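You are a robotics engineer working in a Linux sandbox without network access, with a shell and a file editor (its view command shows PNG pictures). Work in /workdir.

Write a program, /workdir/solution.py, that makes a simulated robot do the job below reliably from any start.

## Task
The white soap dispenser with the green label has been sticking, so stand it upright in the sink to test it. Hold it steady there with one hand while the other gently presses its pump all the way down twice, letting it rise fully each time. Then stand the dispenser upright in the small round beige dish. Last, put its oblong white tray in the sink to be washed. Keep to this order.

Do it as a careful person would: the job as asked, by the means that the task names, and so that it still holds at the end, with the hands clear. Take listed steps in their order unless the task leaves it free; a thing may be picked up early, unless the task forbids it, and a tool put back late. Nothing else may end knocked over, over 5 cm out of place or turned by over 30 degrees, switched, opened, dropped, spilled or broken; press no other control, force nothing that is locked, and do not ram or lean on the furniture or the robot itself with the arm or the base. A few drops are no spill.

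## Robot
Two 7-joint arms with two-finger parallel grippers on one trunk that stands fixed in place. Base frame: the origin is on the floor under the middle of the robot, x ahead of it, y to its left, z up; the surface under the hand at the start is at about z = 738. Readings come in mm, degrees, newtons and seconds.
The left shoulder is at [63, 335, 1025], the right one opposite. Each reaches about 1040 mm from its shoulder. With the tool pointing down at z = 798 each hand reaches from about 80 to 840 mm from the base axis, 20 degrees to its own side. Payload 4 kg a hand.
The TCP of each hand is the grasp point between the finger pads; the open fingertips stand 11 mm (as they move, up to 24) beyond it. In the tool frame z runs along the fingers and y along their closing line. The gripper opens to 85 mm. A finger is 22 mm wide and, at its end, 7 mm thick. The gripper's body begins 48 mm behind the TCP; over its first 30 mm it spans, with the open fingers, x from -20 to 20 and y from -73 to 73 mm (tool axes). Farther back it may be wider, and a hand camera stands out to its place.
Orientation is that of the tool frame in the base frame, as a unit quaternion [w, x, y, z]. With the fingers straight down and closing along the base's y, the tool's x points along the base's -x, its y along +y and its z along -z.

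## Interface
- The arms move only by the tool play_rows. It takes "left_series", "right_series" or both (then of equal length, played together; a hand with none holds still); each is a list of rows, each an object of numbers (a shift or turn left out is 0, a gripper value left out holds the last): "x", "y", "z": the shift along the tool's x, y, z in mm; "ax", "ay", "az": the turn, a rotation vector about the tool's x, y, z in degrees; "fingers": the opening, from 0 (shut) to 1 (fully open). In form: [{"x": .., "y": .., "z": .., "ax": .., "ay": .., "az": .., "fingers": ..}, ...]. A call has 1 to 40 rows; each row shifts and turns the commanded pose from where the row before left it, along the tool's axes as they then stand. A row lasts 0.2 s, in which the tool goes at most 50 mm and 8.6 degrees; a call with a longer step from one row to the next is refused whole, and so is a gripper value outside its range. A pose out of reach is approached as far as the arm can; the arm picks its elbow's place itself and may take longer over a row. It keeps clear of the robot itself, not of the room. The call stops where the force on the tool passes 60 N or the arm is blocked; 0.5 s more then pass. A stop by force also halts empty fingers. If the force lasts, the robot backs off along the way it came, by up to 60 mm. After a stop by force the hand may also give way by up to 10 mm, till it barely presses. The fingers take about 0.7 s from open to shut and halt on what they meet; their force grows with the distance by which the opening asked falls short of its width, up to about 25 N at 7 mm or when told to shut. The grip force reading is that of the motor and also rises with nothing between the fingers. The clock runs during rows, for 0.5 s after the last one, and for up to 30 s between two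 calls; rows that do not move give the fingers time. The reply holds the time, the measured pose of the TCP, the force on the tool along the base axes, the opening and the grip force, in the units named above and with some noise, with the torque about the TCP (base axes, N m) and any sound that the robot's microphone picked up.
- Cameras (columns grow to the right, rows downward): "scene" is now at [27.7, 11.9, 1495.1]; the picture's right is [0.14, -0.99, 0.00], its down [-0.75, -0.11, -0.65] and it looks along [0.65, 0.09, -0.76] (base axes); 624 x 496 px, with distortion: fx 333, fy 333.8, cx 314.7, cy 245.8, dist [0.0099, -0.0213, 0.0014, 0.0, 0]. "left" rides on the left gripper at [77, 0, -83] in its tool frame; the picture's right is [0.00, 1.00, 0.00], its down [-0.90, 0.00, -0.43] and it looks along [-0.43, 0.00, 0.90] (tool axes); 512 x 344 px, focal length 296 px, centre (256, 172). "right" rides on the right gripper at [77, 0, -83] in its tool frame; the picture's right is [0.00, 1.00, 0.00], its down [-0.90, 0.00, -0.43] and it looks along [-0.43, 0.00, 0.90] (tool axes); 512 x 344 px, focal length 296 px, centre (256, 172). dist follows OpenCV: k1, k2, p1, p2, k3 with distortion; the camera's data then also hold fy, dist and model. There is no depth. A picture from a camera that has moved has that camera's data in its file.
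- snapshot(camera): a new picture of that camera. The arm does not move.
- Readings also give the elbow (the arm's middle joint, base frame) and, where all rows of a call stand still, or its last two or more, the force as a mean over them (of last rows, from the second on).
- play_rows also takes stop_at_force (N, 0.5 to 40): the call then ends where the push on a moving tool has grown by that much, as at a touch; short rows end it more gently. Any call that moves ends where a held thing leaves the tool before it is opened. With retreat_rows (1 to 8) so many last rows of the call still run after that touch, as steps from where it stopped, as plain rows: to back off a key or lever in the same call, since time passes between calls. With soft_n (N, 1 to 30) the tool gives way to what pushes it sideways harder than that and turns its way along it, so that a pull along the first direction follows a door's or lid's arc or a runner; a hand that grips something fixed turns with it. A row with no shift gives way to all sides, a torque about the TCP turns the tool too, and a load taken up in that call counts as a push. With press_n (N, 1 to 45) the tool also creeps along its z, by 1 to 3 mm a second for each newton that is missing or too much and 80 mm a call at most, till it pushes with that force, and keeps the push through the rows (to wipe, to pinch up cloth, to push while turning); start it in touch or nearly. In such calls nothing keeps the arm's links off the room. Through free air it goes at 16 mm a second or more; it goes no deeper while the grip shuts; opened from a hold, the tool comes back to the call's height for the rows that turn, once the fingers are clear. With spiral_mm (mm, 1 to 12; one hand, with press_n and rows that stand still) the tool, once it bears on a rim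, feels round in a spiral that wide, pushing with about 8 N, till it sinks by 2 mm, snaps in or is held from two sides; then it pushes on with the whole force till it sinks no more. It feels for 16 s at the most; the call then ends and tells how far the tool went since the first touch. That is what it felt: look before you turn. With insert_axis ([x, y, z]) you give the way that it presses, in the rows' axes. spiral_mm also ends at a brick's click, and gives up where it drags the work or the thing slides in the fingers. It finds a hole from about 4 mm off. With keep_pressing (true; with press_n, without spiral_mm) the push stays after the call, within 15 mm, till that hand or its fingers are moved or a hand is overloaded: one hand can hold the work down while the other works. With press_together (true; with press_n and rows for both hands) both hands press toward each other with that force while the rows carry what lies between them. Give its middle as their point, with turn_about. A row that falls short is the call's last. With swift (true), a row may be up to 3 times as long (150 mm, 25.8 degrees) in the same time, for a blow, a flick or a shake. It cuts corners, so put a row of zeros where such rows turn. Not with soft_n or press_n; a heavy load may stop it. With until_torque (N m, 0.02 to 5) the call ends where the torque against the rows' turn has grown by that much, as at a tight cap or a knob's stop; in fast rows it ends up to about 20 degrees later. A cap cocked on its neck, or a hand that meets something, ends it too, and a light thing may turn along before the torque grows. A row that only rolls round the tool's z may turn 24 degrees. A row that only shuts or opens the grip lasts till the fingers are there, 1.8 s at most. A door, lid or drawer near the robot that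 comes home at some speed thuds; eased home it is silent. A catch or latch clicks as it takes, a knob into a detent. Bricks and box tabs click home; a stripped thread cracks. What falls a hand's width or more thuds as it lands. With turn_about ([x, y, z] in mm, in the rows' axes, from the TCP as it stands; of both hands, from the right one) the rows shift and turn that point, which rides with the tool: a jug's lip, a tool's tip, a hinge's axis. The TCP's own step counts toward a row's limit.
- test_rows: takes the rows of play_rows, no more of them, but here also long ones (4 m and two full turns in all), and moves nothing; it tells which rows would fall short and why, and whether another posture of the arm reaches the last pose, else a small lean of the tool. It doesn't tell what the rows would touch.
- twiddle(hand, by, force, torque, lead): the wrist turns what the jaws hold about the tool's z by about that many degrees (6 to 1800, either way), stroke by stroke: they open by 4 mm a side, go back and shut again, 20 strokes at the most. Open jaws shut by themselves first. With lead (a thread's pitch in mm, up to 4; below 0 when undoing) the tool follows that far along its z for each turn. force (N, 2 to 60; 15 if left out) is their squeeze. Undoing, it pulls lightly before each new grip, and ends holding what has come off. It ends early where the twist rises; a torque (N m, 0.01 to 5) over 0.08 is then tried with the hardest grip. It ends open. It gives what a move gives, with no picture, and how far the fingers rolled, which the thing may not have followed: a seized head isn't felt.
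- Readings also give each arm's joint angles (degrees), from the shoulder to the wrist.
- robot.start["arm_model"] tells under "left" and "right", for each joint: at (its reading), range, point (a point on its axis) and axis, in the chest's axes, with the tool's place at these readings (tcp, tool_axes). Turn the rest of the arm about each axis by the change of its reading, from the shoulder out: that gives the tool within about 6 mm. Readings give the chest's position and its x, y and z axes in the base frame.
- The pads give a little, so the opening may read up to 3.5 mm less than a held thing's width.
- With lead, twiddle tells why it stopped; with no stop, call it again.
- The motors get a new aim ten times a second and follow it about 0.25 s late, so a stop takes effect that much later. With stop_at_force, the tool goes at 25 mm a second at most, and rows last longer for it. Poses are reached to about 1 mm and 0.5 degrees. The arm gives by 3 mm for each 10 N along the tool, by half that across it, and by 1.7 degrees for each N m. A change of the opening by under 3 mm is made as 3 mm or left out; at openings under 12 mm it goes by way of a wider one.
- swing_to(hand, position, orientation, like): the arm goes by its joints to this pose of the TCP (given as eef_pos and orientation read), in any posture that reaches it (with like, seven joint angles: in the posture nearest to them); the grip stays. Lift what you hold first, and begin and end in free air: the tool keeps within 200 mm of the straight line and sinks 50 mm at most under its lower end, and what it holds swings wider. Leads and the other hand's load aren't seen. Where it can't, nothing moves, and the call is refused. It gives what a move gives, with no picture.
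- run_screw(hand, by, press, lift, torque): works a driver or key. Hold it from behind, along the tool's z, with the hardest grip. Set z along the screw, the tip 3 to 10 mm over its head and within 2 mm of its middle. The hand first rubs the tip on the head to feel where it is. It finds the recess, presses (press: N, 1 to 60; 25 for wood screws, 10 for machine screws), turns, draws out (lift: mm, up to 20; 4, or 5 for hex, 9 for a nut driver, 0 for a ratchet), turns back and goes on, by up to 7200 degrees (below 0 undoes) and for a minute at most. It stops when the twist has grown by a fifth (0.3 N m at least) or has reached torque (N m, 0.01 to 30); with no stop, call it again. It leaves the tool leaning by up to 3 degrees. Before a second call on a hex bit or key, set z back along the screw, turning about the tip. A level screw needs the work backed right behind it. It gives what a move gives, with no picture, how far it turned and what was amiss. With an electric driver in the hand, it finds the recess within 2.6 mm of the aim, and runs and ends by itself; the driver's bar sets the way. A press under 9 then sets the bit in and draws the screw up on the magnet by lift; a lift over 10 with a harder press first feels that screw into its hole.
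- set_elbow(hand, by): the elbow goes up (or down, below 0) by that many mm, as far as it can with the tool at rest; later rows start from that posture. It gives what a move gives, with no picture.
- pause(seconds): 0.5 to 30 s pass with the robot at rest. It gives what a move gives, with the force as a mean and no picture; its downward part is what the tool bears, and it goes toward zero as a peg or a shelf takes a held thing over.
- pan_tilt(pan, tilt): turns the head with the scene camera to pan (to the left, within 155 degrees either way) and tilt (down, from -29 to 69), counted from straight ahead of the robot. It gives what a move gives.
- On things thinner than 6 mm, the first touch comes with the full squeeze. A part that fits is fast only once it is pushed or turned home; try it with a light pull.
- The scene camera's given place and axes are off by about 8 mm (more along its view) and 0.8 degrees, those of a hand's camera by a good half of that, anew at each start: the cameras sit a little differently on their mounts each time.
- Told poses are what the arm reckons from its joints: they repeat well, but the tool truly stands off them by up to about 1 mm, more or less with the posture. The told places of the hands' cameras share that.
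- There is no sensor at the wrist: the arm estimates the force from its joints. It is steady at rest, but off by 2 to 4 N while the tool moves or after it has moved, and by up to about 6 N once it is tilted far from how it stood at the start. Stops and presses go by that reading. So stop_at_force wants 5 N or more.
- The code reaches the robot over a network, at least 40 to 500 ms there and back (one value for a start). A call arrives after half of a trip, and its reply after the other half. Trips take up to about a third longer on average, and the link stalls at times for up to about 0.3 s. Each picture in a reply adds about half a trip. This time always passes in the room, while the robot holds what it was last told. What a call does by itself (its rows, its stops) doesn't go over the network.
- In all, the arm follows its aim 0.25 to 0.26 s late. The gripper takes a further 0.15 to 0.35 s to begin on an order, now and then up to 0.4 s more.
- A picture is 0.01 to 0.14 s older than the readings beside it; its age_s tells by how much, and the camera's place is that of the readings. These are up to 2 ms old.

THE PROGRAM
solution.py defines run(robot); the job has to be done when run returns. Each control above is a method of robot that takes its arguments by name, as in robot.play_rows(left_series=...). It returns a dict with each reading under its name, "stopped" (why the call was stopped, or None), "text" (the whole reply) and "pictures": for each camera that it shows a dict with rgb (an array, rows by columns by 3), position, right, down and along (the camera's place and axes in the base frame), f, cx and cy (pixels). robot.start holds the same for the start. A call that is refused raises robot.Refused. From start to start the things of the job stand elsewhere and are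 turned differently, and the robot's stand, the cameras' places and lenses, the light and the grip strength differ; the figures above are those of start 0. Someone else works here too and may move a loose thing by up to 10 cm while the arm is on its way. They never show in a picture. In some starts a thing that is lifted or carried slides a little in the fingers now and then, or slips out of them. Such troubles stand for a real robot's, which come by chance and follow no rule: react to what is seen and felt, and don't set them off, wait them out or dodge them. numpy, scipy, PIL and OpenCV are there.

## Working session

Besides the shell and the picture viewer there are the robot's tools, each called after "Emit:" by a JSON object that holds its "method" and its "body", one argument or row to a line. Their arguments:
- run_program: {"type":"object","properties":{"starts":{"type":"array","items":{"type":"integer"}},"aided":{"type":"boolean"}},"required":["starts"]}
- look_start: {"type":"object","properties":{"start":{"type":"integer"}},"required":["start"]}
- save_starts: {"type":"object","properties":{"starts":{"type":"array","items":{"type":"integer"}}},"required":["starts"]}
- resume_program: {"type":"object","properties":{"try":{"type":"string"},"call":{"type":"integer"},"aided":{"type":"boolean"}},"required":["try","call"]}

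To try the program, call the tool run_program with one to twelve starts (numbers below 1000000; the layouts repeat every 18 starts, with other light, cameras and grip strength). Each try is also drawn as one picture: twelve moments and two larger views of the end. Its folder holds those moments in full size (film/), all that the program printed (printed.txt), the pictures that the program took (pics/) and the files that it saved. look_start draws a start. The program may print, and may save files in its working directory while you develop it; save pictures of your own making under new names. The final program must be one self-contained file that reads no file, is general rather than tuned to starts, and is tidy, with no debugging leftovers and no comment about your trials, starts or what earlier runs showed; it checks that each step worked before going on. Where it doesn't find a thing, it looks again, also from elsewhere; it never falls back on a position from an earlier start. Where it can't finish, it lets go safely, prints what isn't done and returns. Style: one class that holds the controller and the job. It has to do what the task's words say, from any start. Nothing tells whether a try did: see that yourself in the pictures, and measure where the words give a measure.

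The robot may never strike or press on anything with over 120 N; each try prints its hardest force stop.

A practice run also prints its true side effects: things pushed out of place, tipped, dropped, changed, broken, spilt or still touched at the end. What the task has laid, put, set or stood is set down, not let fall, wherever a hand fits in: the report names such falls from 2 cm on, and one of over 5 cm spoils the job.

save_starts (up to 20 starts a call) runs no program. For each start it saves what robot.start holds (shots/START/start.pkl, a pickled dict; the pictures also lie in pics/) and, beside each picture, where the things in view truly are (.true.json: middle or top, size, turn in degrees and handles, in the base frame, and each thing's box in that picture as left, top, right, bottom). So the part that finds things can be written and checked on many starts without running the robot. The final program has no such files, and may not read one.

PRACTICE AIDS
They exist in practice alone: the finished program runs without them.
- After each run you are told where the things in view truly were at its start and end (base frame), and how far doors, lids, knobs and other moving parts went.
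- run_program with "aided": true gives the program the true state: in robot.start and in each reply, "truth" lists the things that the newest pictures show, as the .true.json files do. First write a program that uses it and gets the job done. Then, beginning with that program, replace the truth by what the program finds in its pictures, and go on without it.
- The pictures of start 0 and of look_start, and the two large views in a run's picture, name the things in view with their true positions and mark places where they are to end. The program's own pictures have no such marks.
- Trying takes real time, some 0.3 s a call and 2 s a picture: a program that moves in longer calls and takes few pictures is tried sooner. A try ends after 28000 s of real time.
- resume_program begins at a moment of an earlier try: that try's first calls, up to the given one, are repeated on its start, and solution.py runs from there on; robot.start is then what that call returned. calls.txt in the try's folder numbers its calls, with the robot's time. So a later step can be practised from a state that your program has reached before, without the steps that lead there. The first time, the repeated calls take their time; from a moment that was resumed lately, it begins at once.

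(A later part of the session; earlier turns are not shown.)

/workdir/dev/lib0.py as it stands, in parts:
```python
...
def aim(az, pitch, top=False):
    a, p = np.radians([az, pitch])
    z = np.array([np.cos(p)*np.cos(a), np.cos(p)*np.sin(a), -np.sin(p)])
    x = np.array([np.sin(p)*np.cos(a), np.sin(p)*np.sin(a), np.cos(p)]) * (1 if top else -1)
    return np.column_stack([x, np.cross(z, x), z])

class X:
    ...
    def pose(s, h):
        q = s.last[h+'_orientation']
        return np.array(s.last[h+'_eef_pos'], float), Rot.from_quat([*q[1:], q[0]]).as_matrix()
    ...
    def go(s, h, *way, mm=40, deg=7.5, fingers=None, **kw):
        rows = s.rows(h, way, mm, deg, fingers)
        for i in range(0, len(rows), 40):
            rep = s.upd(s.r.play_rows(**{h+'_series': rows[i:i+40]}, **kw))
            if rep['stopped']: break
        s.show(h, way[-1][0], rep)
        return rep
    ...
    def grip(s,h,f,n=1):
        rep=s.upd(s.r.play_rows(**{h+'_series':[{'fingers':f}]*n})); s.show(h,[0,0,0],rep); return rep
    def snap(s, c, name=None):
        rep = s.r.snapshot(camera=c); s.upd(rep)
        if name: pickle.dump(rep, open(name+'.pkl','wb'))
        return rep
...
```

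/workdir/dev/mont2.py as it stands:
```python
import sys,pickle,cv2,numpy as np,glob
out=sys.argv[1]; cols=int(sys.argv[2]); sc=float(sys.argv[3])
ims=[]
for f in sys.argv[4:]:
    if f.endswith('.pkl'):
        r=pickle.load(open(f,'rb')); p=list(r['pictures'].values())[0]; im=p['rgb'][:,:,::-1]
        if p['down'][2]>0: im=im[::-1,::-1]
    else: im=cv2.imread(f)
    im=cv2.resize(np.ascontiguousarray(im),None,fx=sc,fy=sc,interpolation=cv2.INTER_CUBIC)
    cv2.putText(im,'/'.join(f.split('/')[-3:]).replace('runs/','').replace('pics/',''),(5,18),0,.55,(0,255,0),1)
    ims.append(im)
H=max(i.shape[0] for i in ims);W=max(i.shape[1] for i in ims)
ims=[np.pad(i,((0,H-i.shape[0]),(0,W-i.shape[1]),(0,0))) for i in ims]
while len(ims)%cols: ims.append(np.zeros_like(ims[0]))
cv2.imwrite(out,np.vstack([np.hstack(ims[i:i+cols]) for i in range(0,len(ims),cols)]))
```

Emit:
{"method": "run_program", "body": {
  "starts": [8],
  "aided": true
}}

```text
start 8: the program ran to its end; ended at 126 s after 84 calls; force stops 0; side effects: none; picture: runs/006_start8/film.png
truly, at the start (base frame, mm): soap dispenser middle [790.0, -89.0, 991.0], turned 85.0 degrees; kitchen sink top [562.0, -160.0, 738.0], turned 0.0 degrees; soap dispenser pump middle [789.0, -99.0, 1081.0], slid to -0.0 (shut 0.0, open 13.0); spoon dish middle [371.0, 371.0, 929.0], turned -78.0 degrees; soap tray middle [794.0, -44.0, 928.0], turned 175.0 degrees; faucet spout middle [733.0, -289.0, 1228.0], turned to 60.0 degrees (shut 0.0, open 60.0)
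truly, at the end (base frame, mm): kitchen sink top [562.0, -160.0, 738.0], turned 0.0 degrees; soap dispenser pump middle [380.0, 363.0, 1079.0], slid to -0.0 (shut 0.0, open 13.0); spoon dish middle [371.0, 371.0, 929.0], turned -78.0 degrees; soap tray middle [621.0, 8.0, 747.0], turned -180.0 degrees; faucet spout middle [733.0, -289.0, 1228.0], turned to 60.0 degrees (shut 0.0, open 60.0); faucet lever middle [790.0, -283.0, 998.0], turned to 0.0 degrees (shut 0.0, open 45.0); dish brush middle [745.0, 376.0, 1039.0], turned -135.0 degrees; left tip-out tray middle [297.0, 88.0, 747.0], turned to -0.0 degrees (shut 0.0, open 40.0); bottle brush middle [801.0, 364.0, 1037.0], turned 41.0 degrees; stoneware crock middle [775.0, 390.0, 986.0], turned 0.0 degrees
truly, parts that move: soap dispenser pump slides from 0 (shut) to 13 (open) mm: -0 at the start, -0 to 13 on the way, -0 at the end; faucet spout turns from 0 (shut) to 60 (open) degrees: 60 at the start, 60 to 60 on the way, 60 at the end; faucet lever turns from 0 (shut) to 45 (open) degrees: 0 at the start, 0 to 0 on the way, 0 at the end; drinking water lever turns from 0 (shut) to 60 (open) degrees: 0 at the start, 0 to 0 on the way, 0 at the end; left tip-out tray turns from 0 (shut) to 40 (open) degrees: -0 at the start, -0 to -0 on the way, -0 at the end

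   T  soap dispenser [371.0, 366.0, 989.0] 161.0 0 rel [-305.  387.  -52.]
   T  spoon dish [371.0, 371.0, 929.0] -78.0 0 rel [-305.  392. -112.]
   T  soap tray [794.0, -44.0, 928.0] 175.0 0 rel [ 118.  -23. -113.]
l 101.9 err [ 0.7 -0.2 -0.1] F [0.1, 0.0, 1.8] gap 25.5 q [42, 58, 51, 38, -47, 74, -96] el [334, 96, 1242] 
   T  soap dispenser [371.0, 366.0, 989.0] 161.0 0 rel [-369.  398.   14.]
   T  spoon dish [371.0, 371.0, 929.0] -78.0 0 rel [-369.  403.  -46.]
   T  soap tray [794.0, -44.0, 928.0] 175.0 0 rel [ 54. -12. -47.]
l 105.3 err [-0.6  0.2  1.5] F [-2.3, 2.9, 3.9] gap 25.5 q [41, 61, 50, 38, -47, 71, -96] el [342, 92, 1227] 
l 107.5 err  F [-1.6, -0.7, 4.6] gap 3.8 q [41, 61, 50, 38, -47, 71, -96] el [342, 92, 1227] 
   T  soap dispenser [371.0, 366.0, 989.0] 161.0 0 rel [-377.  403.   41.]
   T  spoon dish [371.0, 371.0, 929.0] -78.0 0 rel [-377.  408.  -19.]
   T  soap tray [791.0, -44.0, 941.0] 175.0 20 rel [43. -7. -7.]
l 110.4 err [ 0.3  0.1 -0.5] F [-0.8, 0.9, -0.5] gap 3.8 q [43, 57, 53, 39, -47, 75, -96] el [325, 91, 1248] 
   T  soap dispenser [371.0, 366.0, 989.0] 161.0 0 rel [-358.  403.    2.]
   T  spoon dish [371.0, 371.0, 929.0] -78.0 0 rel [-358.  408.  -58.]
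   T  soap tray [772.0, -43.0, 979.0] 175.0 20 rel [43. -6. -8.]
l 115.9 err [-0.6 -0.1 -0.1] F [0.0, -0.5, 0.2] gap 3.8 q [50, 58, 46, 74, -51, 66, -87] el [295, 61, 1247] 
   T  soap dispenser [371.0, 366.0, 989.0] 161.0 0 rel [-210.  356.  181.]
   T  spoon dish [371.0, 371.0, 929.0] -78.0 0 rel [-210.  361.  121.]
   T  soap tray [620.0, 7.0, 787.0] -180.0 0 rel [ 39.  -3. -21.]
l 121.0 err [ 0.2  0.1 10.4] F [-0.9, 1.5, 2.7] gap 3.8 q [50, 61, 46, 75, -54, 63, -85] el [305, 52, 1225] stopped in row 16 (left hand): the force on the tool changed by as much as was asked; the commanded pose now lies on the row's line, as far along as the tool got
   T  soap dispenser [371.0, 366.0, 989.0] 161.0 0 rel [-211.  356.  221.]
   T  spoon dish [371.0, 371.0, 929.0] -78.0 0 rel [-211.  361.  161.]
   T  soap tray [621.0, 8.0, 747.0] -180.0 0 rel [ 39.  -2. -21.]
l 122.9 err  F [-1.0, 1.6, 2.8] gap 25.9 q [50, 61, 46, 75, -54, 63, -85] el [305, 52, 1225] 
l 125.3 err [ 0.7 -1.2  0.8] F [-0.2, 0.2, -0.2] gap 25.9 q [47, 47, 51, 52, -42, 93, -100] el [276, 107, 1309] 
   T  soap dispenser [371.0, 366.0, 989.0] 161.0 0 rel [-212.  357.  -30.]
   T  spoon dish [371.0, 371.0, 929.0] -78.0 0 rel [-212.  362.  -90.]
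   T  soap tray [621.0, 8.0, 747.0] -180.0 0 rel [  38.   -1. -272.]
```

```bash
cd /workdir; r=$(ls -d runs/* | tail -1); cat $r/printed.txt | cut -c1-200; python3 dev/mont2.py view/a.png 4 .8 $r/{p0,p1,p2,p3,d0,d1,d2,t0,t1,t2,t3,t4}.pkl
```

```text
r 1.7 err [-0.5 -0.5 -0.4] F [0.7, 0.3, 0.3] gap 85.0 q [11, 3, 2, 72, 0, 106, 162] el [81, -331, 1445] 
l 5.3 err [0.5 0.4 0.2] F [-0.3, -0.2, 0.3] gap 85.0 q [54, 36, 9, 88, 78, 33, 75] el [208, 133, 1366] 
   T  soap dispenser [790.0, -89.0, 991.0] 85.0 0 rel [129. -12. -49.]
   T  spoon dish [371.0, 371.0, 929.0] -78.0 0 rel [-290.  448. -111.]
   T  soap tray [794.0, -44.0, 928.0] 175.0 0 rel [ 133.   33. -112.]
l 7.9 err [-0.6 -0.5 -1.1] F [-1.6, -0.3, 0.0] gap 85.0 q [46, 43, 5, 73, 71, 32, 88] el [263, 128, 1333] 
   T  soap dispenser [790.0, -89.0, 991.0] 85.0 0 rel [ 50.  -4. -48.]
   T  spoon dish [371.0, 371.0, 929.0] -78.0 0 rel [-369.  456. -110.]
   T  soap tray [794.0, -44.0, 928.0] 175.0 0 rel [  54.   41. -111.]
l 10.3 err [ 0.4  0.7 -0.2] F [0.1, -0.2, 0.0] gap 85.0 q [40, 48, 0, 62, 66, 33, 99] el [302, 130, 1305] 
   T  soap dispenser [790.0, -89.0, 991.0] 85.0 0 rel [ -0.  -1. -49.]
   T  spoon dish [371.0, 371.0, 929.0] -78.0 0 rel [-419.  459. -111.]
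   T  soap tray [794.0, -44.0, 928.0] 175.0 0 rel [   4.   44. -112.]
l 12.9 err  F [-1.5, 0.8, 1.0] gap 30.4 q [41, 48, 1, 62, 66, 33, 98] el [302, 128, 1304] 
l 14.7 err [ 0.5  0.8 -0.7] F [0.9, -0.4, -2.5] gap 30.4 q [39, 47, -2, 60, 63, 35, 104] el [301, 141, 1313] 
   T  soap dispenser [789.0, -88.0, 1020.0] 84.0 1 rel [ -2.   0. -49.]
   T  spoon dish [371.0, 371.0, 929.0] -78.0 0 rel [-420.  459. -140.]
   T  soap tray [794.0, -44.0, 928.0] 175.0 0 rel [   4.   44. -141.]
l 19.3 err [-1.5  0.6  0.3] F [0.6, -0.8, -2.6] gap 30.4 q [42, 46, -2, 108, 138, 40, 21] el [289, 132, 1317] 
   T  soap dispenser [638.0, -39.0, 831.0] 75.0 0 rel [ -0.   0. -49.]
   T  spoon dish [371.0, 371.0, 929.0] -78.0 0 rel [-268.  410.   49.]
   T  soap tray [794.0, -44.0, 928.0] 175.0 0 rel [156.  -5.  48.]
l 23.0 err [ 0.2  0.4 15.9] F [1.3, -0.9, -1.2] gap 30.4 q [41, 49, -3, 108, 140, 43, 19] el [304, 124, 1299] stopped in row 12 (left hand): the force on the tool changed by as much as was asked; the 
   T  soap dispenser [640.0, -39.0, 807.0] 75.0 0 rel [ -0.   1. -49.]
   T  spoon dish [371.0, 371.0, 929.0] -78.0 0 rel [-269.  411.   73.]
   T  soap tray [794.0, -44.0, 928.0] 175.0 0 rel [154.  -4.  72.]
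l 25.0 err  F [0.0, -1.6, -0.1] gap 55.6 q [41, 49, -3, 108, 141, 42, 19] el [305, 127, 1300] 
   T  soap dispenser [639.0, -39.0, 807.0] 74.0 0 rel [ -1.   1. -49.]
   T  spoon dish [371.0, 371.0, 929.0] -78.0 0 rel [-269.  411.   73.]
   T  soap tray [794.0, -44.0, 928.0] 175.0 0 rel [154.  -4.  72.]
l 26.6 err [-0.2  0.   0. ] F [1.9, -1.2, 0.0] gap 55.6 q [41, 49, -3, 108, 140, 42, 19] el [304, 125, 1300] 
l 28.3 err  F [1.0, -0.9, 2.1] gap 30.4 q [41, 49, -3, 108, 140, 42, 19] el [304, 125, 1300] 
   T  soap dispenser [638.0, -39.0, 807.0] 74.0 0 rel [ -1.   0. -49.]
   T  spoon dish [371.0, 371.0, 929.0] -78.0 0 rel [-268.  410.   73.]
   T  soap tray [794.0, -44.0, 928.0] 175.0 0 rel [155.  -5.  72.]
r 31.8 err [0.3 0.5 0.3] F [-0.5, -2.2, 2.1] gap 0.0 q [28, 53, 4, 30, -3, 97, 94] el [361, -179, 1277] 
r 33.6 err [ 0.1 -0.5 -0.7] F [0.6, -2.5, 1.7] gap 0.0 q [28, 53, 6, 43, -5, 84, 96] el [358, -175, 1278] 
r 36.5 err [ 0.  -0.5  9.8] F [-0.3, -3.0, 4.6] gap 0.0 q [29, 53, 6, 45, -5, 82, 96] el [358, -174, 1277] stopped in row 7 (right hand): the force on the tool changed by as much as was asked; the com
0 [639.0, -39.3, 922.5] [-0.1, -2.7, 7.6] [2.1, -1.0, 0.2] None [3.2]
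1 [639.3, -39.5, 921.1] [-2.8, -2.6, 10.7] [2.3, -0.8, 0.3] None [4.6]
2 [639.4, -39.4, 920.1] [-3.1, -3.5, 11.1] [2.8, -0.7, 0.3] None [5.7]
3 [639.3, -39.5, 918.4] [-3.1, -3.0, 12.8] [2.7, -1.2, 0.3] None [7.3]
4 [639.5, -39.2, 917.2] [-5.3, -2.7, 13.8] [1.8, -0.4, -0.3] None [8.5]
5 [639.1, -39.3, 915.7] [-4.4, -3.2, 15.8] [1.7, 0.0, -0.2] None [9.8]
6 [639.4, -39.2, 914.2] [-4.0, -3.5, 19.0] [2.0, 0.0, 0.2] None [11.4]
7 [639.4, -39.4, 913.1] [-4.9, -4.2, 20.0] [2.5, 0.2, 0.4] None [12.6]
8 [639.5, -39.4, 912.7] [-5.7, -4.8, 23.2] [2.9, 0.0, 0.1] None [13.0]
9 [639.9, -39.3, 912.7] [-6.8, -5.2, 27.4] [3.8, -0.1, 0.2] None [13.0]
r 55.0 err [-1.9  1.  -0.9] F [1.0, -0.9, -0.1] gap 0.0 q [9, 2, 1, 72, 0, 105, 161] el [79, -332, 1445] 
l 56.5 err  F [0.2, 0.5, 0.4] gap 55.6 q [41, 49, -3, 108, 140, 42, 19] el [304, 125, 1300] 
l 64.7 err [ 0.2 -0.6 -0.4] F [1.2, -1.3, -0.4] gap 55.6 q [72, 28, 40, 106, 3, 9, -30] el [129, 138, 1393] 
   T  soap dispenser [637.0, -39.0, 806.0] 74.0 0 rel [  66.  -19. -179.]
   T  soap tray [794.0, -44.0, 928.0] 175.0 0 rel [223. -24. -57.]
l 68.3 err [-0.3  0.3 -0.5] F [-1.1, -0.7, 0.3] gap 55.6 q [58, 46, 28, 100, 1, -4, -30] el [228, 75, 1314] 
   T  soap dispenser [637.0, -39.0, 806.0] 74.0 0 rel [  0.  -0. -50.]
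   T  soap tray [794.0, -44.0, 928.0] 175.0 0 rel [157.  -5.  72.]
l 70.5 err  F [0.6, -1.4, 4.9] gap 30.4 q [58, 46, 29, 100, 1, -4, -30] el [225, 73, 1314] 
   T  soap dispenser [637.0, -39.0, 807.0] 73.0 0 rel [ -1.   0. -54.]
   T  soap tray [794.0, -44.0, 928.0] 175.0 0 rel [156.  -5.  67.]
l 73.9 err [ 0.8  0.3 -5.1] F [-1.1, 0.2, -2.7] gap 30.4 q [59, 27, 31, 82, 2, 32, -22] el [164, 168, 1399] 
   T  soap dispenser [635.0, -38.0, 1040.0] 73.0 2 rel [ -3.   1. -55.]
   T  soap tray [794.0, -44.0, 928.0] 175.0 0 rel [ 156.   -5. -167.]
l 78.7 err [1.  0.7 0.4] F [-1.3, -2.0, -1.7] gap 30.4 q [120, 26, 88, 106, 18, 83, -104] el [-28, 158, 1399] 
   T  soap dispenser [321.0, 228.0, 1045.0] 159.0 1 rel [  0.  -3. -53.]
   T  spoon dish [371.0, 371.0, 929.0] -78.0 0 rel [  50.  140. -169.]
   T  soap tray [794.0, -44.0, 928.0] 175.0 0 rel [ 473. -275. -170.]
l 82.1 err [ 0.5  0.5 -0.7] F [-2.4, -1.8, -2.0] gap 30.4 q [121, 15, 104, 117, 33, 67, -100] el [12, 224, 1429] 
   T  soap dispenser [371.0, 368.0, 1034.0] 159.0 1 rel [ -0.  -4. -53.]
   T  spoon dish [371.0, 371.0, 929.0] -78.0 0 rel [  -0.   -0. -158.]
   T  soap tray [794.0, -44.0, 928.0] 175.0 0 rel [ 422. -416. -159.]
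l 84.7 err [-0.4 -0.2  0.5] F [-1.4, -1.1, -2.5] gap 30.4 q [115, 16, 97, 120, 33, 64, -103] el [21, 216, 1428] 
l 87.3 err [ 0.2 -0.2 15.6] F [-2.5, 0.7, -2.9] gap 30.4 q [108, 18, 92, 122, 32, 60, -104] el [30, 199, 1424] stopped in row 9 (left hand): the force on the tool changed by as much as was asked; the 
   T  soap dispenser [371.0, 368.0, 990.0] 160.0 1 rel [ -0.  -3. -54.]
   T  spoon dish [371.0, 371.0, 929.0] -78.0 0 rel [  -0.    0. -115.]
   T  soap tray [794.0, -44.0, 928.0] 175.0 0 rel [ 423. -415. -116.]
l 89.9 err  F [-1.6, 0.2, 0.7] gap 55.6 q [108, 18, 92, 122, 32, 60, -104] el [29, 199, 1424] 
   T  soap dispenser [371.0, 366.0, 989.0] 161.0 0 rel [  0.  -5. -55.]
   T  spoon dish [371.0, 371.0, 929.0] -78.0 0 rel [   0.    0. -115.]
   T  soap tray [794.0, -44.0, 928.0] 175.0 0 rel [ 423. -415. -116.]
l 92.7 err [-0.2 -0.7 -0.1] F [-1.9, 0.8, 1.6] gap 55.6 q [122, 21, 94, 109, 24, 80, -103] el [-16, 189, 1414] 
   T  soap dispenser [371.0, 366.0, 989.0] 161.0 0 rel [  35.   90. -114.]
   T  spoon dish [371.0, 371.0, 929.0] -78.0 0 rel [  35.   95. -174.]
   T  soap tray [794.0, -44.0, 928.0] 175.0 0 rel [ 458. -320. -176.]
l 96.0 err [-0.1  0.8  0.5] F [-1.2, 1.8, 0.4] gap 55.6 q [53, 36, 59, 48, -22, 106, -78] el [219, 132, 1360] 
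   T  soap dispenser [371.0, 366.0, 989.0] 161.0 0 rel [-161.  245. -162.]
   T  spoon dish [371.0, 371.0, 929.0] -78.0 0 rel [-161.  250. -222.]
   T  soap tray [794.0, -44.0, 928.0] 175.0 0 rel [ 262. -165. -222.]
l 98.6 err [-0.9 -1.   0.1] F [-1.0, -0.7, 1.2] gap 25.5 q [50, 48, 54, 51, -44, 75, -94] el [270, 95, 1304] 
   T  soap dispenser [371.0, 366.0, 989.0] 161.0 0 rel [-305.  387.  -52.]
   T  spoon dish [371.0, 371.0, 929.0] -78.0 0 rel [-305.  392. -112.]
   T  soap tray [794.0, -44.0, 928.0] 175.0 0 rel [ 118.  -23. -113.]
l 101.9 err [ 0.7 -0.2 -0.1] F [0.1, 0.0, 1.8] gap 25.5 q [42, 58, 51, 38, -47, 74, -96] el [334, 96, 1242] 
   T  soap dispenser [371.0, 366.0, 989.0] 161.0 0 rel [-369.  398.   14.]
   T  spoon dish [371.0, 371.0, 929.0] -78.0 0 rel [-369.  403.  -46.]
   T  soap tray [794.0, -44.0, 928.0] 175.0 0 rel [ 54. -12. -47.]
l 105.3 err [-0.6  0.2  1.5] F [-2.3, 2.9, 3.9] gap 25.5 q [41, 61, 50, 38, -47, 71, -96] el [342, 92, 1227] 
l 107.5 err  F [-1.6, -0.7, 4.6] gap 3.8 q [41, 61, 50, 38, -47, 71, -96] el [342, 92, 1227] 
   T  soap dispenser [371.0, 366.0, 989.0] 161.0 0 rel [-377.  403.   41.]
   T  spoon dish [371.0, 371.0, 929.0] -78.0 0 rel [-377.  408.  -19.]
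   T  soap tray [791.0, -44.0, 941.0] 175.0 20 rel [43. -7. -7.]
l 110.4 err [ 0.3  0.1 -0.5] F [-0.8, 0.9, -0.5] gap 3.8 q [43, 57, 53, 39, -47, 75, -96] el [325, 91, 1248] 
   T  soap dispenser [371.0, 366.0, 989.0] 161.0 0 rel [-358.  403.    2.]
   T  spoon dish [371.0, 371.0, 929.0] -78.0 0 rel [-358.  408.  -58.]
   T  soap tray [772.0, -43.0, 979.0] 175.0 20 rel [43. -6. -8.]
l 115.9 err [-0.6 -0.1 -0.1] F [0.0, -0.5, 0.2] gap 3.8 q [50, 58, 46, 74, -51, 66, -87] el [295, 61, 1247] 
   T  soap dispenser [371.0, 366.0, 989.0] 161.0 0 rel [-210.  356.  181.]
   T  spoon dish [371.0, 371.0, 929.0] -78.0 0 rel [-210.  361.  121.]
   T  soap tray [620.0, 7.0, 787.0] -180.0 0 rel [ 39.  -3. -21.]
l 121.0 err [ 0.2  0.1 10.4] F [-0.9, 1.5, 2.7] gap 3.8 q [50, 61, 46, 75, -54, 63, -85] el [305, 52, 1225] stopped in row 16 (left hand): the force on the tool changed by as much as was asked; the co
   T  soap dispenser [371.0, 366.0, 989.0] 161.0 0 rel [-211.  356.  221.]
   T  spoon dish [371.0, 371.0, 929.0] -78.0 0 rel [-211.  361.  161.]
   T  soap tray [621.0, 8.0, 747.0] -180.0 0 rel [ 39.  -2. -21.]
l 122.9 err  F [-1.0, 1.6, 2.8] gap 25.9 q [50, 61, 46, 75, -54, 63, -85] el [305, 52, 1225] 
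l 125.3 err [ 0.7 -1.2  0.8] F [-0.2, 0.2, -0.2] gap 25.9 q [47, 47, 51, 52, -42, 93, -100] el [276, 107, 1309] 
   T  soap dispenser [371.0, 366.0, 989.0] 161.0 0 rel [-212.  357.  -30.]
   T  spoon dish [371.0, 371.0, 929.0] -78.0 0 rel [-212.  362.  -90.]
   T  soap tray [621.0, 8.0, 747.0] -180.0 0 rel [  38.   -1. -272.]
```

View /workdir/view/a.png

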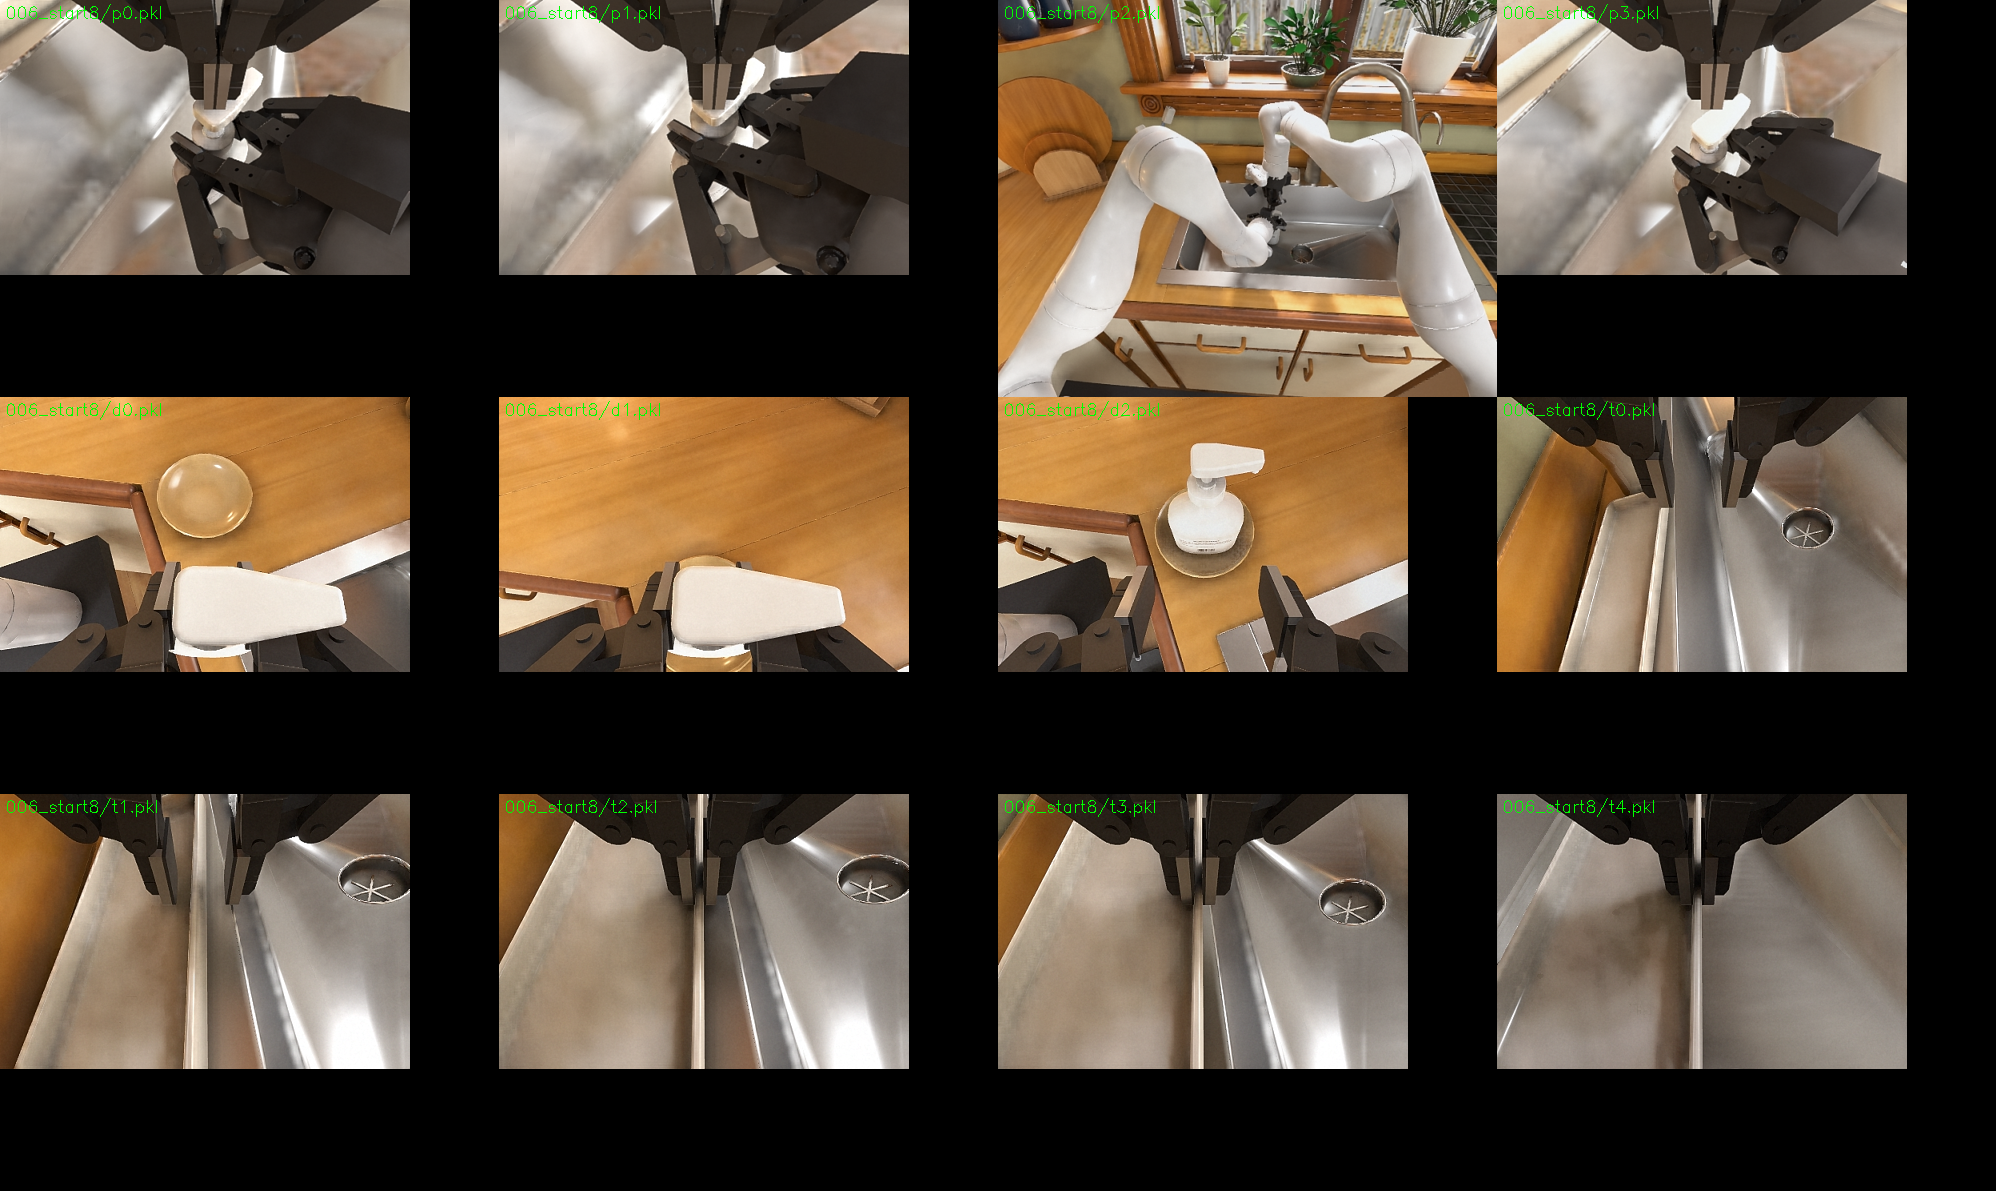

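```bash
cd /workdir; cat > dev/e6.py <<'E'
class A(X):
    def upd(s, rep):
        s.last.update(rep)
        if 'truth' in rep:
            for t in rep['truth']:
                o=s.T.get(t['name'])
                if o and t['name'] in ('soap dispenser','soap tray','spoon dish'):
                    d=np.array(t['centre'])-o['centre']
                    if t['name']!=s.held and np.linalg.norm(d)>6: print('### MOVED',t['name'],o['centre'],o['yaw'],'->',t['centre'],t['yaw'],t['tilt'],'hand',s.last['left_eef_pos'],s.last['time_s'])
                    if t['name']==s.held:
                        p,R=s.pose('left'); rel=R.T@(t['centre']-p)
                        if s.rel is not None and np.linalg.norm(rel-s.rel)>2.5: print('### SLID',t['name'],s.rel.round(),rel.round(),t['centre'],t['yaw'],t['tilt'],s.last['time_s'])
                        s.rel=rel
                s.T[t['name']]=t
        return rep
    def hold(s,n): s.held=n; s.rel=None; s.upd(s.r.pause(seconds=.5))
    def show(s,h,goal,rep):
        print(h[0],rep['time_s'],'err',(np.array(rep[h+'_eef_pos'])-goal).round(1) if np.any(goal) else '','F',rep[h+'_contact_force'],'gap',rep[h+'_finger_gap'],'q',np.round(rep[h+'_joint angles']).astype(int).tolist(),'el',np.round(rep[h+'_elbow']).astype(int).tolist(),(rep['stopped'] or '')[:40],rep['text'].split('head pan')[-1].split('\n')[1:] if not rep['stopped'] else '')
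        if rep['stopped'] and 'as much as was asked' not in rep['stopped']:
            print('### STOP',rep['text'].split('head pan')[-1],rep.keys())
            s.upd(s.r.pause(seconds=1)); s.snap('left','lost0'); s.snap('scene','lost1'); print('###',s.T.get(s.held)); raise StopIteration
def run(robot):
    try: job(robot)
    except StopIteration: pass
def job(robot):
    x = A(robot); x.held=None; x.T={t['name']:t for t in robot.start['truth']}
    sx,sy,_=x.T['kitchen sink']['top']
    x.go('right',([380,-280,1220],aim(-10,90)))
    x.go('left',([sx+30,sy+180,1130],aim(0,45))); x.snap('left','v1')
    def disp():
        t=x.T['soap dispenser']; return np.array(t['centre']), (t['yaw']+180)%180-90
    for d,n in (110,'v2'),(45,'v3'):
        for k in range(2):
            D,az=disp(); az=np.clip(az,-20,20); R=aim(az,30); G=D+[0,0,50]; f=np.array([*R[:2,2],0]); f/=np.linalg.norm(f)
            x.go('left',(G-d*f,R),mm=25); x.snap('left',n)
            if np.linalg.norm(disp()[0]-D)<5: break
    x.go('left',(G,R),mm=15)
    x.grip('left',0); x.hold('soap dispenser')
    x.go('left',(G+[0,0,30],R),mm=10)
    S=np.array([sx+70,sy+120,738+118.]); R=aim(-15,30)
    x.go('left',([S[0],G[1],G[2]+30],R),(S+[0,0,150],R),(S+[0,0,35],R),mm=25); x.snap('left','v4')
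    x.go('left',(S+[0,0,-15],R),mm=3,stop_at_force=6)
    x.grip('left',.65); x.held=None
    D,az=disp()
    G=D+[0,0,49]; x.go('left',(G,R),mm=3); x.grip('left',0)
    top=G+[0,0,48]; Rr=aim(-60,90)
    x.go('right',([sx+10,-120,1100],Rr),(top+[0,0,100],Rr),fingers=0); x.go('right',(top+[0,0,60],Rr),mm=15)
    x.snap('right','p0')
    x.go('right',(top+[0,0,28],Rr),mm=15)
    for k in range(16):
        rep=x.upd(robot.play_rows(right_series=[{'z':3}]))
        print('P',k,rep['right_eef_pos'],rep['right_contact_force'],rep['left_contact_force'],rep['stopped'],[t['now'] for t in rep.get('truth',[]) if 'pump' in t['name']])
        if rep['right_contact_force'][2]>50 or k and z-rep['right_eef_pos'][2]<.3: break
        z=rep['right_eef_pos'][2]
    x.upd(robot.play_rows(right_series=[{'z':-(32+3*k+3)/7}]*7)); print('up',x.T['soap dispenser pump']['now']); x.snap('right','p3')
    x.go('right',(top+[0,0,150],Rr),([380,-280,1220],aim(-10,90)))
    x.grip('left',.65)
    R1=aim(az,45); R2=aim(az,45,True); Rh=R1@Rot.from_euler('z',-90,degrees=True).as_matrix()
    H=G-100*R2[:,2]+[0,0,40]
    x.go('left',(G-50*R[:,2],R),(H,R1)); x.snap('left','v5'); x.go('left',(H,Rh),(H,R2)); x.snap('left','v6')
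    D,az=disp(); G=D+[0,0,56]; R2=aim(az,45,True)
    x.go('left',(G-60*R2[:,2],R2),(G,R2),mm=15); x.grip('left',0); x.hold('soap dispenser'); x.snap('left','v7')
    x.go('left',([G[0],G[1],1100],R2),mm=25)
    C=np.array(x.T['spoon dish']['centre']); a=70; R3=aim(a,45,True); f=np.array([np.cos(np.radians(a)),np.sin(np.radians(a)),0])
    C[2]=921+124
    x.go('left',(C-220*f+[0,0,55],R3),mm=25); x.snap('left','d0')
    C[:2]=x.T['spoon dish']['centre'][:2]
    x.go('left',(C-100*f+[0,0,50],R3),mm=20); x.snap('left','d1')
    C[:2]=x.T['spoon dish']['centre'][:2]
    x.go('left',(C+[0,0,50],R3),mm=20)
    C[:2]=x.T['spoon dish']['centre'][:2]
    x.go('left',(C+[0,0,25],R3),mm=10)
    x.go('left',(C+[0,0,-15],R3),mm=3,stop_at_force=6)
    x.grip('left',.65); x.held=None
    p,_=x.pose('left')
    x.go('left',(p-60*R3[:,2],R3),(p-130*f+[0,0,40],R3),mm=20); x.snap('left','d2')
    x.go('left',([sx+60,sy+200,1130],aim(70,80,True)))
    def tray_R(az,tilt,lean):
        return Rot.from_euler('z',az,degrees=True).as_matrix()@Rot.from_euler('y',-tilt,degrees=True).as_matrix()@aim(-90,90-lean)
    x.go('left',([sx+90,sy+200,1080],tray_R(0,30,-15))); x.snap('left','t0'); x.snap('scene','t1')
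    for d in 100,30:
        t=x.T['soap tray']; az=(t['yaw']+90)%180-90; n=np.array([np.cos(np.radians(az)),np.sin(np.radians(az)),0])
        R=tray_R(az,20,5); W=np.array(t['centre'])-38*n; W[2]=927; G=W-22*R[:,2]
        x.go('left',(G-d*R[:,2],R),fingers=.35); x.snap('left','t%d'%d)
    x.go('left',(G,R),mm=3,stop_at_force=6)
    x.grip('left',0); x.hold('soap tray')
    x.go('left',(G+[-20,0,40],R),mm=10)
    R=tray_R(0,0,5); S=np.array([sx-30,sy+170,738+8+22.])
    x.go('left',([S[0],S[1],G[2]+40],R),(S+[0,0,40],R),mm=20)
    x.go('left',(S+[0,0,-10],R),mm=3,stop_at_force=6)
    x.grip('left',.3); x.held=None; x.go('left',(S+[0,0,250],R),fingers=None); x.snap('left','t5')
    print('### END',x.T['soap dispenser'],x.T['spoon dish']['centre'],x.T['soap tray'])
E
cat dev/lib0.py dev/e6.py > solution.py
```

```text
(no output)
```

Emit:
{"method": "run_program", "body": {
  "starts": [0,1,2,3,4,5,6,7,9,10,11,12],
  "aided": true
}}

```text
start 0: the program ran to its end; ended at 97 s after 74 calls; force stops 0; side effects: none; picture: runs/007_start0/film.png
truly, at the start (base frame, mm): soap dispenser middle [750.0, 75.0, 991.0], turned -90.0 degrees; kitchen sink top [512.0, -160.0, 738.0], turned 0.0 degrees; soap dispenser pump middle [750.0, 85.0, 1081.0], slid to -0.0 (shut 0.0, open 13.0); spoon dish middle [421.0, 497.0, 929.0], turned -145.0 degrees; soap tray middle [750.0, 30.0, 928.0], turned 0.0 degrees; faucet spout middle [683.0, -289.0, 1228.0], turned to 60.0 degrees (shut 0.0, open 60.0)
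truly, at the end (base frame, mm): kitchen sink top [512.0, -160.0, 738.0], turned 0.0 degrees; soap dispenser pump middle [412.0, 499.0, 1079.0], slid to -0.0 (shut 0.0, open 13.0); soap tray middle [743.0, 30.0, 928.0], turned 1.0 degrees; sink stopper middle [750.0, 205.0, 933.0], turned 0.0 degrees; faucet spout middle [683.0, -289.0, 1228.0], turned to 60.0 degrees (shut 0.0, open 60.0); faucet lever middle [740.0, -283.0, 998.0], turned to 0.0 degrees (shut 0.0, open 45.0); bottle brush middle [751.0, 364.0, 1037.0], turned 41.0 degrees; stoneware crock middle [725.0, 390.0, 986.0], turned 0.0 degrees; mint plant middle [850.0, -119.0, 1326.0], turned 0.0 degrees; pothos cutting middle [825.0, 141.0, 1340.0], turned 0.0 degrees; sink window left crank middle [905.0, 255.0, 1269.0], turned to 0.0 degrees (shut 0.0, open 720.0)
truly, parts that move: soap dispenser pump slides from 0 (shut) to 13 (open) mm: -0 at the start, -0 to 13 on the way, -0 at the end; faucet spout turns from 0 (shut) to 60 (open) degrees: 60 at the start, 60 to 60 on the way, 60 at the end; faucet lever turns from 0 (shut) to 45 (open) degrees: 0 at the start, 0 to 0 on the way, 0 at the end; sink window left crank turns from 0 (shut) to 720 (open) degrees: 0 at the start, 0 to 0 on the way, 0 at the end; left tip-out tray turns from 0 (shut) to 40 (open) degrees: -0 at the start, -0 to -0 on the way, -0 at the end
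 38, 91, -126] el [80, 303, 1444]  []
l 71.3 err [-0.2  0.1  0.4] F [-2.7, -2.1, -0.8] gap 30.4 q [50, 0, 23, 115, 46, 78, -113] el [64, 335, 1446]  []
l 73.4 err [ 0.1  0.1 -1. ] F [-2.6, -0.7, -2.0] gap 30.4 q [40, 0, 32, 115, 50, 64, -100] el [64, 335, 1446]  []
l 74.7 err [ 0.  -0.1  0.1] F [-1.9, -0.2, -0.9] gap 30.4 q [39, 2, 32, 118, 51, 60, -103] el [75, 326, 1445]  []
l 77.5 err [ 0.6 -0.5 16.6] F [-2.5, -0.8, -0.9] gap 30.4 q [38, 4, 33, 121, 52, 56, -107] el [90, 315, 1444] stopped in row 11 (left hand): the force 
l 78.9 err  F [-2.6, -0.8, 1.9] gap 55.7 q [38, 4, 33, 121, 52, 56, -107] el [90, 315, 1444]  []
l 81.1 err [-0.7  0.4 -0.8] F [-1.6, -0.8, 0.8] gap 55.7 q [51, 1, 18, 116, 44, 80, -118] el [70, 327, 1445]  []
l 84.1 err [0.5 0.3 1.1] F [-2.2, 0.6, 1.4] gap 55.7 q [36, 48, 14, 17, -1, 117, -98] el [316, 147, 1304]  []
l 85.9 err [0. 0. 1.] F [-0.8, -0.7, 1.0] gap 55.7 q [57, 34, 27, 65, 16, 70, -134] el [193, 135, 1373]  []
l 87.3 err [-0.  -0.8 -0.7] F [-0.3, 0.6, -0.1] gap 29.7 q [34, 38, 14, 58, -6, 65, -112] el [278, 190, 1356]  []
l 88.5 err [0.1 1.1 0.4] F [-0.5, 1.0, 0.8] gap 29.7 q [33, 43, 14, 60, -6, 57, -111] el [303, 178, 1333]  []
l 91.4 err [ 1.  -0.6  0.9] F [0.8, 0.6, 4.1] gap 29.7 q [32, 46, 13, 59, -7, 55, -111] el [318, 172, 1317]  []
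### MOVED soap tray [750.0, 30.0, 928.0] 0.0 -> [748.0, 30.0, 941.0] 0.0 19 hand [705.2, 31.4, 946.7] 92.8
l 92.8 err  F [0.7, 0.4, 1.5] gap 4.0 q [32, 46, 13, 60, -7, 55, -111] el [318, 172, 1317]  []
### SLID soap tray [ 0. 38. 20.] [ 4. 34. 69.] [743.0, 30.0, 928.0] 1.0 0 95.3
l 95.3 err [ 3.4 -0.1 -6.3] F [-0.3, -0.3, 1.0] gap 0.0 q [34, 42, 14, 61, -7, 58, -112] el [298, 177, 1336] stopped in row 5 (left hand): the held t 
### STOP , tilt: [8.0, 49.2]
stopped in row 5 (left hand): the held thing left the tool; the commanded pose is now the measured one dict_keys(['stopped', 'text', 'time_s', 'left_eef_pos', 'left_orientation', 'left_contact_force', 'left_moment', 'left_finger_gap', 'left_gripper_force', 'left_joint angles', 'left_elbow', 'right_eef_pos', 'right_orientation', 'right_contact_force', 'right_moment', 'right_finger_gap', 'right_gripper_force', 'right_joint angles', 'right_elbow', "left joints allow a turn about the tool's z of", 'chest position', 'chest axes', 'head pan, tilt', 'stopped in row 5 (left hand)', 'truth', 'pictures'])
### {'name': 'soap tray', 'centre': [743.0, 30.0, 928.0], 'size': [80.0, 200.0, 18.0], 'yaw': 1.0, 'tilt': 0, 'foot_top_z': [919.0, 937.0]}

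start 1: the program ran to its end; ended at 115 s after 74 calls; force stops 0; side effects: none; picture: runs/007_start1/film.png
truly, at the start (base frame, mm): soap dispenser middle [800.0, 75.0, 991.0], turned -90.0 degrees; kitchen sink top [562.0, -160.0, 738.0], turned 0.0 degrees; soap dispenser pump middle [800.0, 85.0, 1081.0], slid to -0.0 (shut 0.0, open 13.0); spoon dish middle [401.0, 488.0, 929.0], turned -82.0 degrees; soap tray middle [800.0, 30.0, 928.0], turned 0.0 degrees; faucet spout middle [733.0, -289.0, 1228.0], turned to 60.0 degrees (shut 0.0, open 60.0)
truly, at the end (base frame, mm): kitchen sink top [562.0, -160.0, 738.0], turned 0.0 degrees; spoon dish middle [401.0, 488.0, 929.0], turned -82.0 degrees; soap tray middle [570.0, 8.0, 747.0], turned 0.0 degrees; sink stopper middle [800.0, 205.0, 933.0], turned 0.0 degrees; faucet spout middle [733.0, -289.0, 1228.0], turned to 60.0 degrees (shut 0.0, open 60.0); left tip-out tray middle [297.0, 88.0, 747.0], turned to -0.0 degrees (shut 0.0, open 40.0); faucet lever middle [790.0, -283.0, 998.0], turned to 0.0 degrees (shut 0.0, open 45.0); bottle brush middle [801.0, 364.0, 1037.0], turned 41.0 degrees
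truly, parts that move: soap dispenser pump slides from 0 (shut) to 13 (open) mm: -0 at the start, -0 to 13 on the way, -0 at the end; faucet spout turns from 0 (shut) to 60 (open) degrees: 60 at the start, 60 to 60 on the way, 60 at the end; faucet lever turns from 0 (shut) to 45 (open) degrees: 0 at the start, 0 to 0 on the way, 0 at the end; sink window left crank turns from 0 (shut) to 720 (open) degrees: 0 at the start, 0 to 0 on the way, 0 at the end; left tip-out tray turns from 0 (shut) to 40 (open) degrees: -0 at the start, -0 to -0 on the way, -0 at the end; right tip-out tray turns from 0 (shut) to 40 (open) degrees: -0 at the start, -0 to -0 on the way, -0 at the end
 394.0, 1036.0] -25.0 0 75.5
l 75.5 err [ 0.6  0.4 -0.2] F [-0.6, 0.7, -3.3] gap 30.4 q [76, -4, 43, 118, 47, 82, -118] el [61, 354, 1445]  []
### SLID soap dispenser [-42.   1.  41.] [-44.  -1.  43.] [400.0, 488.0, 1034.0] -28.0 1 77.7
l 77.7 err [0.  0.  0.7] F [-0.9, 0.2, -1.8] gap 30.4 q [72, -6, 57, 118, 54, 71, -106] el [55, 372, 1444]  []
l 78.9 err [ 0.  -0.7 -0.5] F [0.1, 0.0, -2.2] gap 30.4 q [70, -4, 59, 122, 54, 65, -108] el [61, 352, 1445]  []
l 81.4 err [ 0.4 -0.7 21.2] F [-0.5, -0.8, -0.5] gap 30.4 q [69, 0, 60, 124, 54, 59, -109] el [70, 328, 1446] stopped in row 9 (left hand): the force  
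l 83.0 err  F [0.5, -0.8, -0.5] gap 55.6 q [69, 0, 60, 124, 54, 60, -109] el [70, 329, 1446]  []
l 85.3 err [0.2 0.5 0.1] F [0.1, -0.2, -0.7] gap 55.6 q [79, -2, 41, 117, 44, 84, -121] el [65, 341, 1445]  []
l 89.6 err [-23.4  27.6  -4.3] F [0.2, 0.6, 0.9] gap 55.6 q [34, 50, 17, 14, 0, 117, -93] el [332, 150, 1291]  []
l 91.3 err [-0.2 -0.4  0.1] F [0.3, -0.6, -0.9] gap 55.6 q [52, 40, 29, 54, 11, 72, -128] el [232, 118, 1345]  []
l 93.3 err [-0.6  0.8  0.4] F [0.1, 0.2, -1.8] gap 29.6 q [31, 45, 15, 44, -8, 71, -110] el [320, 182, 1321]  []
l 94.9 err [ 0.  -0.3 -0.6] F [0.9, -0.4, -2.1] gap 29.6 q [30, 51, 14, 44, -10, 66, -109] el [347, 173, 1289]  []
l 98.0 err [-0.  -0.2  0.8] F [0.8, -0.8, 0.0] gap 29.6 q [29, 53, 14, 45, -10, 62, -108] el [356, 170, 1277]  []
### MOVED soap tray [800.0, 30.0, 928.0] 0.0 -> [798.0, 30.0, 941.0] 0.0 20 hand [754.3, 31.5, 949.3] 99.4
l 99.4 err  F [0.0, -1.1, 0.3] gap 4.0 q [30, 53, 14, 44, -10, 63, -109] el [356, 168, 1276]  []
l 102.3 err [-0.5  0.1 -1.1] F [-1.0, -0.8, -3.9] gap 4.0 q [31, 49, 15, 47, -9, 65, -110] el [336, 172, 1301]  []
l 107.0 err [ 1.2 -0.9  0.1] F [-0.2, -0.1, -1.4] gap 4.0 q [36, 47, 9, 81, -14, 50, -112] el [313, 151, 1310]  []
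l 110.9 err [-0.5 -0.3 11.7] F [-0.5, 0.7, 0.1] gap 4.0 q [36, 51, 8, 82, -15, 46, -111] el [325, 140, 1290] stopped in row 16 (left hand): the force 
l 112.2 err  F [-0.5, 0.6, -0.5] gap 26.0 q [36, 51, 8, 82, -15, 46, -111] el [326, 140, 1290]  []
l 115.1 err [-0.7 -0.2 -1.8] F [0.1, 0.4, -0.4] gap 26.0 q [38, 36, 12, 63, -12, 80, -116] el [257, 183, 1367]  []
### END {'name': 'soap dispenser', 'centre': [400.0, 487.0, 989.0], 'size': [78.0, 50.0, 137.0], 'yaw': -29.0, 'tilt': 0, 'foot_top_z': [921.0, 1058.0]} [401.0, 488.0, 929.0] {'name': 'soap tray', 'centre': [570.0, 8.0, 747.0], 'size': [80.0, 200.0, 18.0], 'yaw': 0.0, 'tilt': 0, 'foot_top_z': [738.0, 756.0]}

start 2: the program ran to its end; ended at 123 s after 75 calls; force stops 0; side effects: none; picture: runs/007_start2/film.png
truly, at the start (base frame, mm): soap dispenser middle [736.0, 29.0, 991.0], turned -80.0 degrees; kitchen sink top [512.0, -160.0, 738.0], turned 0.0 degrees; soap dispenser pump middle [734.0, 39.0, 1081.0], slid to -0.0 (shut 0.0, open 13.0); spoon dish middle [323.0, 481.0, 929.0], turned -109.0 degrees; soap tray middle [744.0, -15.0, 928.0], turned 10.0 degrees; faucet spout middle [683.0, -289.0, 1228.0], turned to 60.0 degrees (shut 0.0, open 60.0)
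truly, at the end (base frame, mm): soap dispenser middle [321.0, 479.0, 989.0], turned -20.0 degrees; kitchen sink top [512.0, -160.0, 738.0], turned 0.0 degrees; spoon dish middle [323.0, 481.0, 929.0], turned -109.0 degrees; soap tray middle [521.0, 7.0, 747.0], turned 0.0 degrees; faucet spout middle [683.0, -289.0, 1228.0], turned to 60.0 degrees (shut 0.0, open 60.0); sink stopper middle [750.0, 205.0, 933.0], turned 0.0 degrees; left tip-out tray middle [247.0, 88.0, 747.0], turned to -0.0 degrees (shut 0.0, open 40.0); faucet lever middle [740.0, -283.0, 998.0], turned to 0.0 degrees (shut 0.0, open 45.0)
truly, parts that move: soap dispenser pump slides from 0 (shut) to 13 (open) mm: -0 at the start, -0 to 13 on the way, -0 at the end; faucet spout turns from 0 (shut) to 60 (open) degrees: 60 at the start, 60 to 60 on the way, 60 at the end; faucet lever turns from 0 (shut) to 45 (open) degrees: 0 at the start, 0 to 0 on the way, 0 at the end; sink window left crank turns from 0 (shut) to 720 (open) degrees: 0 at the start, 0 to 0 on the way, 0 at the end; left tip-out tray turns from 0 (shut) to 40 (open) degrees: -0 at the start, -0 to -0 on the way, -0 at the end; right tip-out tray turns from 0 (shut) to 40 (open) degrees: -0 at the start, -0 to -0 on the way, -0 at the end
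 0, -7, 114, 30, 100, -140] el [63, 335, 1446]  []
l 81.5 err [ 0.3  0.1 -0.3] F [-0.8, 1.3, -3.7] gap 30.3 q [48, -10, 4, 124, 41, 89, -123] el [14, 389, 1439]  []
l 83.8 err [0.  0.3 0.8] F [-0.8, 1.4, -2.8] gap 30.3 q [43, -15, 20, 126, 51, 78, -109] el [-13, 405, 1432]  []
l 85.2 err [ 0.1 -0.4  0.2] F [0.1, 3.1, -2.4] gap 30.3 q [42, -12, 21, 130, 53, 74, -113] el [-2, 393, 1436]  []
l 88.0 err [ 0.4  0.1 18.7] F [0.2, 2.7, -2.1] gap 30.3 q [41, -10, 21, 133, 54, 69, -117] el [9, 382, 1439] stopped in row 10 (left hand): the force 
l 89.6 err  F [0.6, 1.3, 0.3] gap 55.5 q [41, -10, 21, 133, 54, 69, -117] el [9, 382, 1439]  []
l 92.0 err [-0.4 -0.4  0.3] F [-0.7, 3.7, -0.3] gap 55.5 q [50, -8, -1, 123, 38, 91, -129] el [27, 377, 1442]  []
l 95.8 err [0.4 0.4 0.6] F [-0.3, 2.6, -0.9] gap 55.5 q [36, 48, 6, 18, 6, 116, -99] el [316, 154, 1308]  []
l 97.8 err [-1.2 -0.5 -0.4] F [-0.7, 0.9, 0.5] gap 55.5 q [52, 33, 18, 65, 21, 71, -137] el [205, 151, 1377]  []
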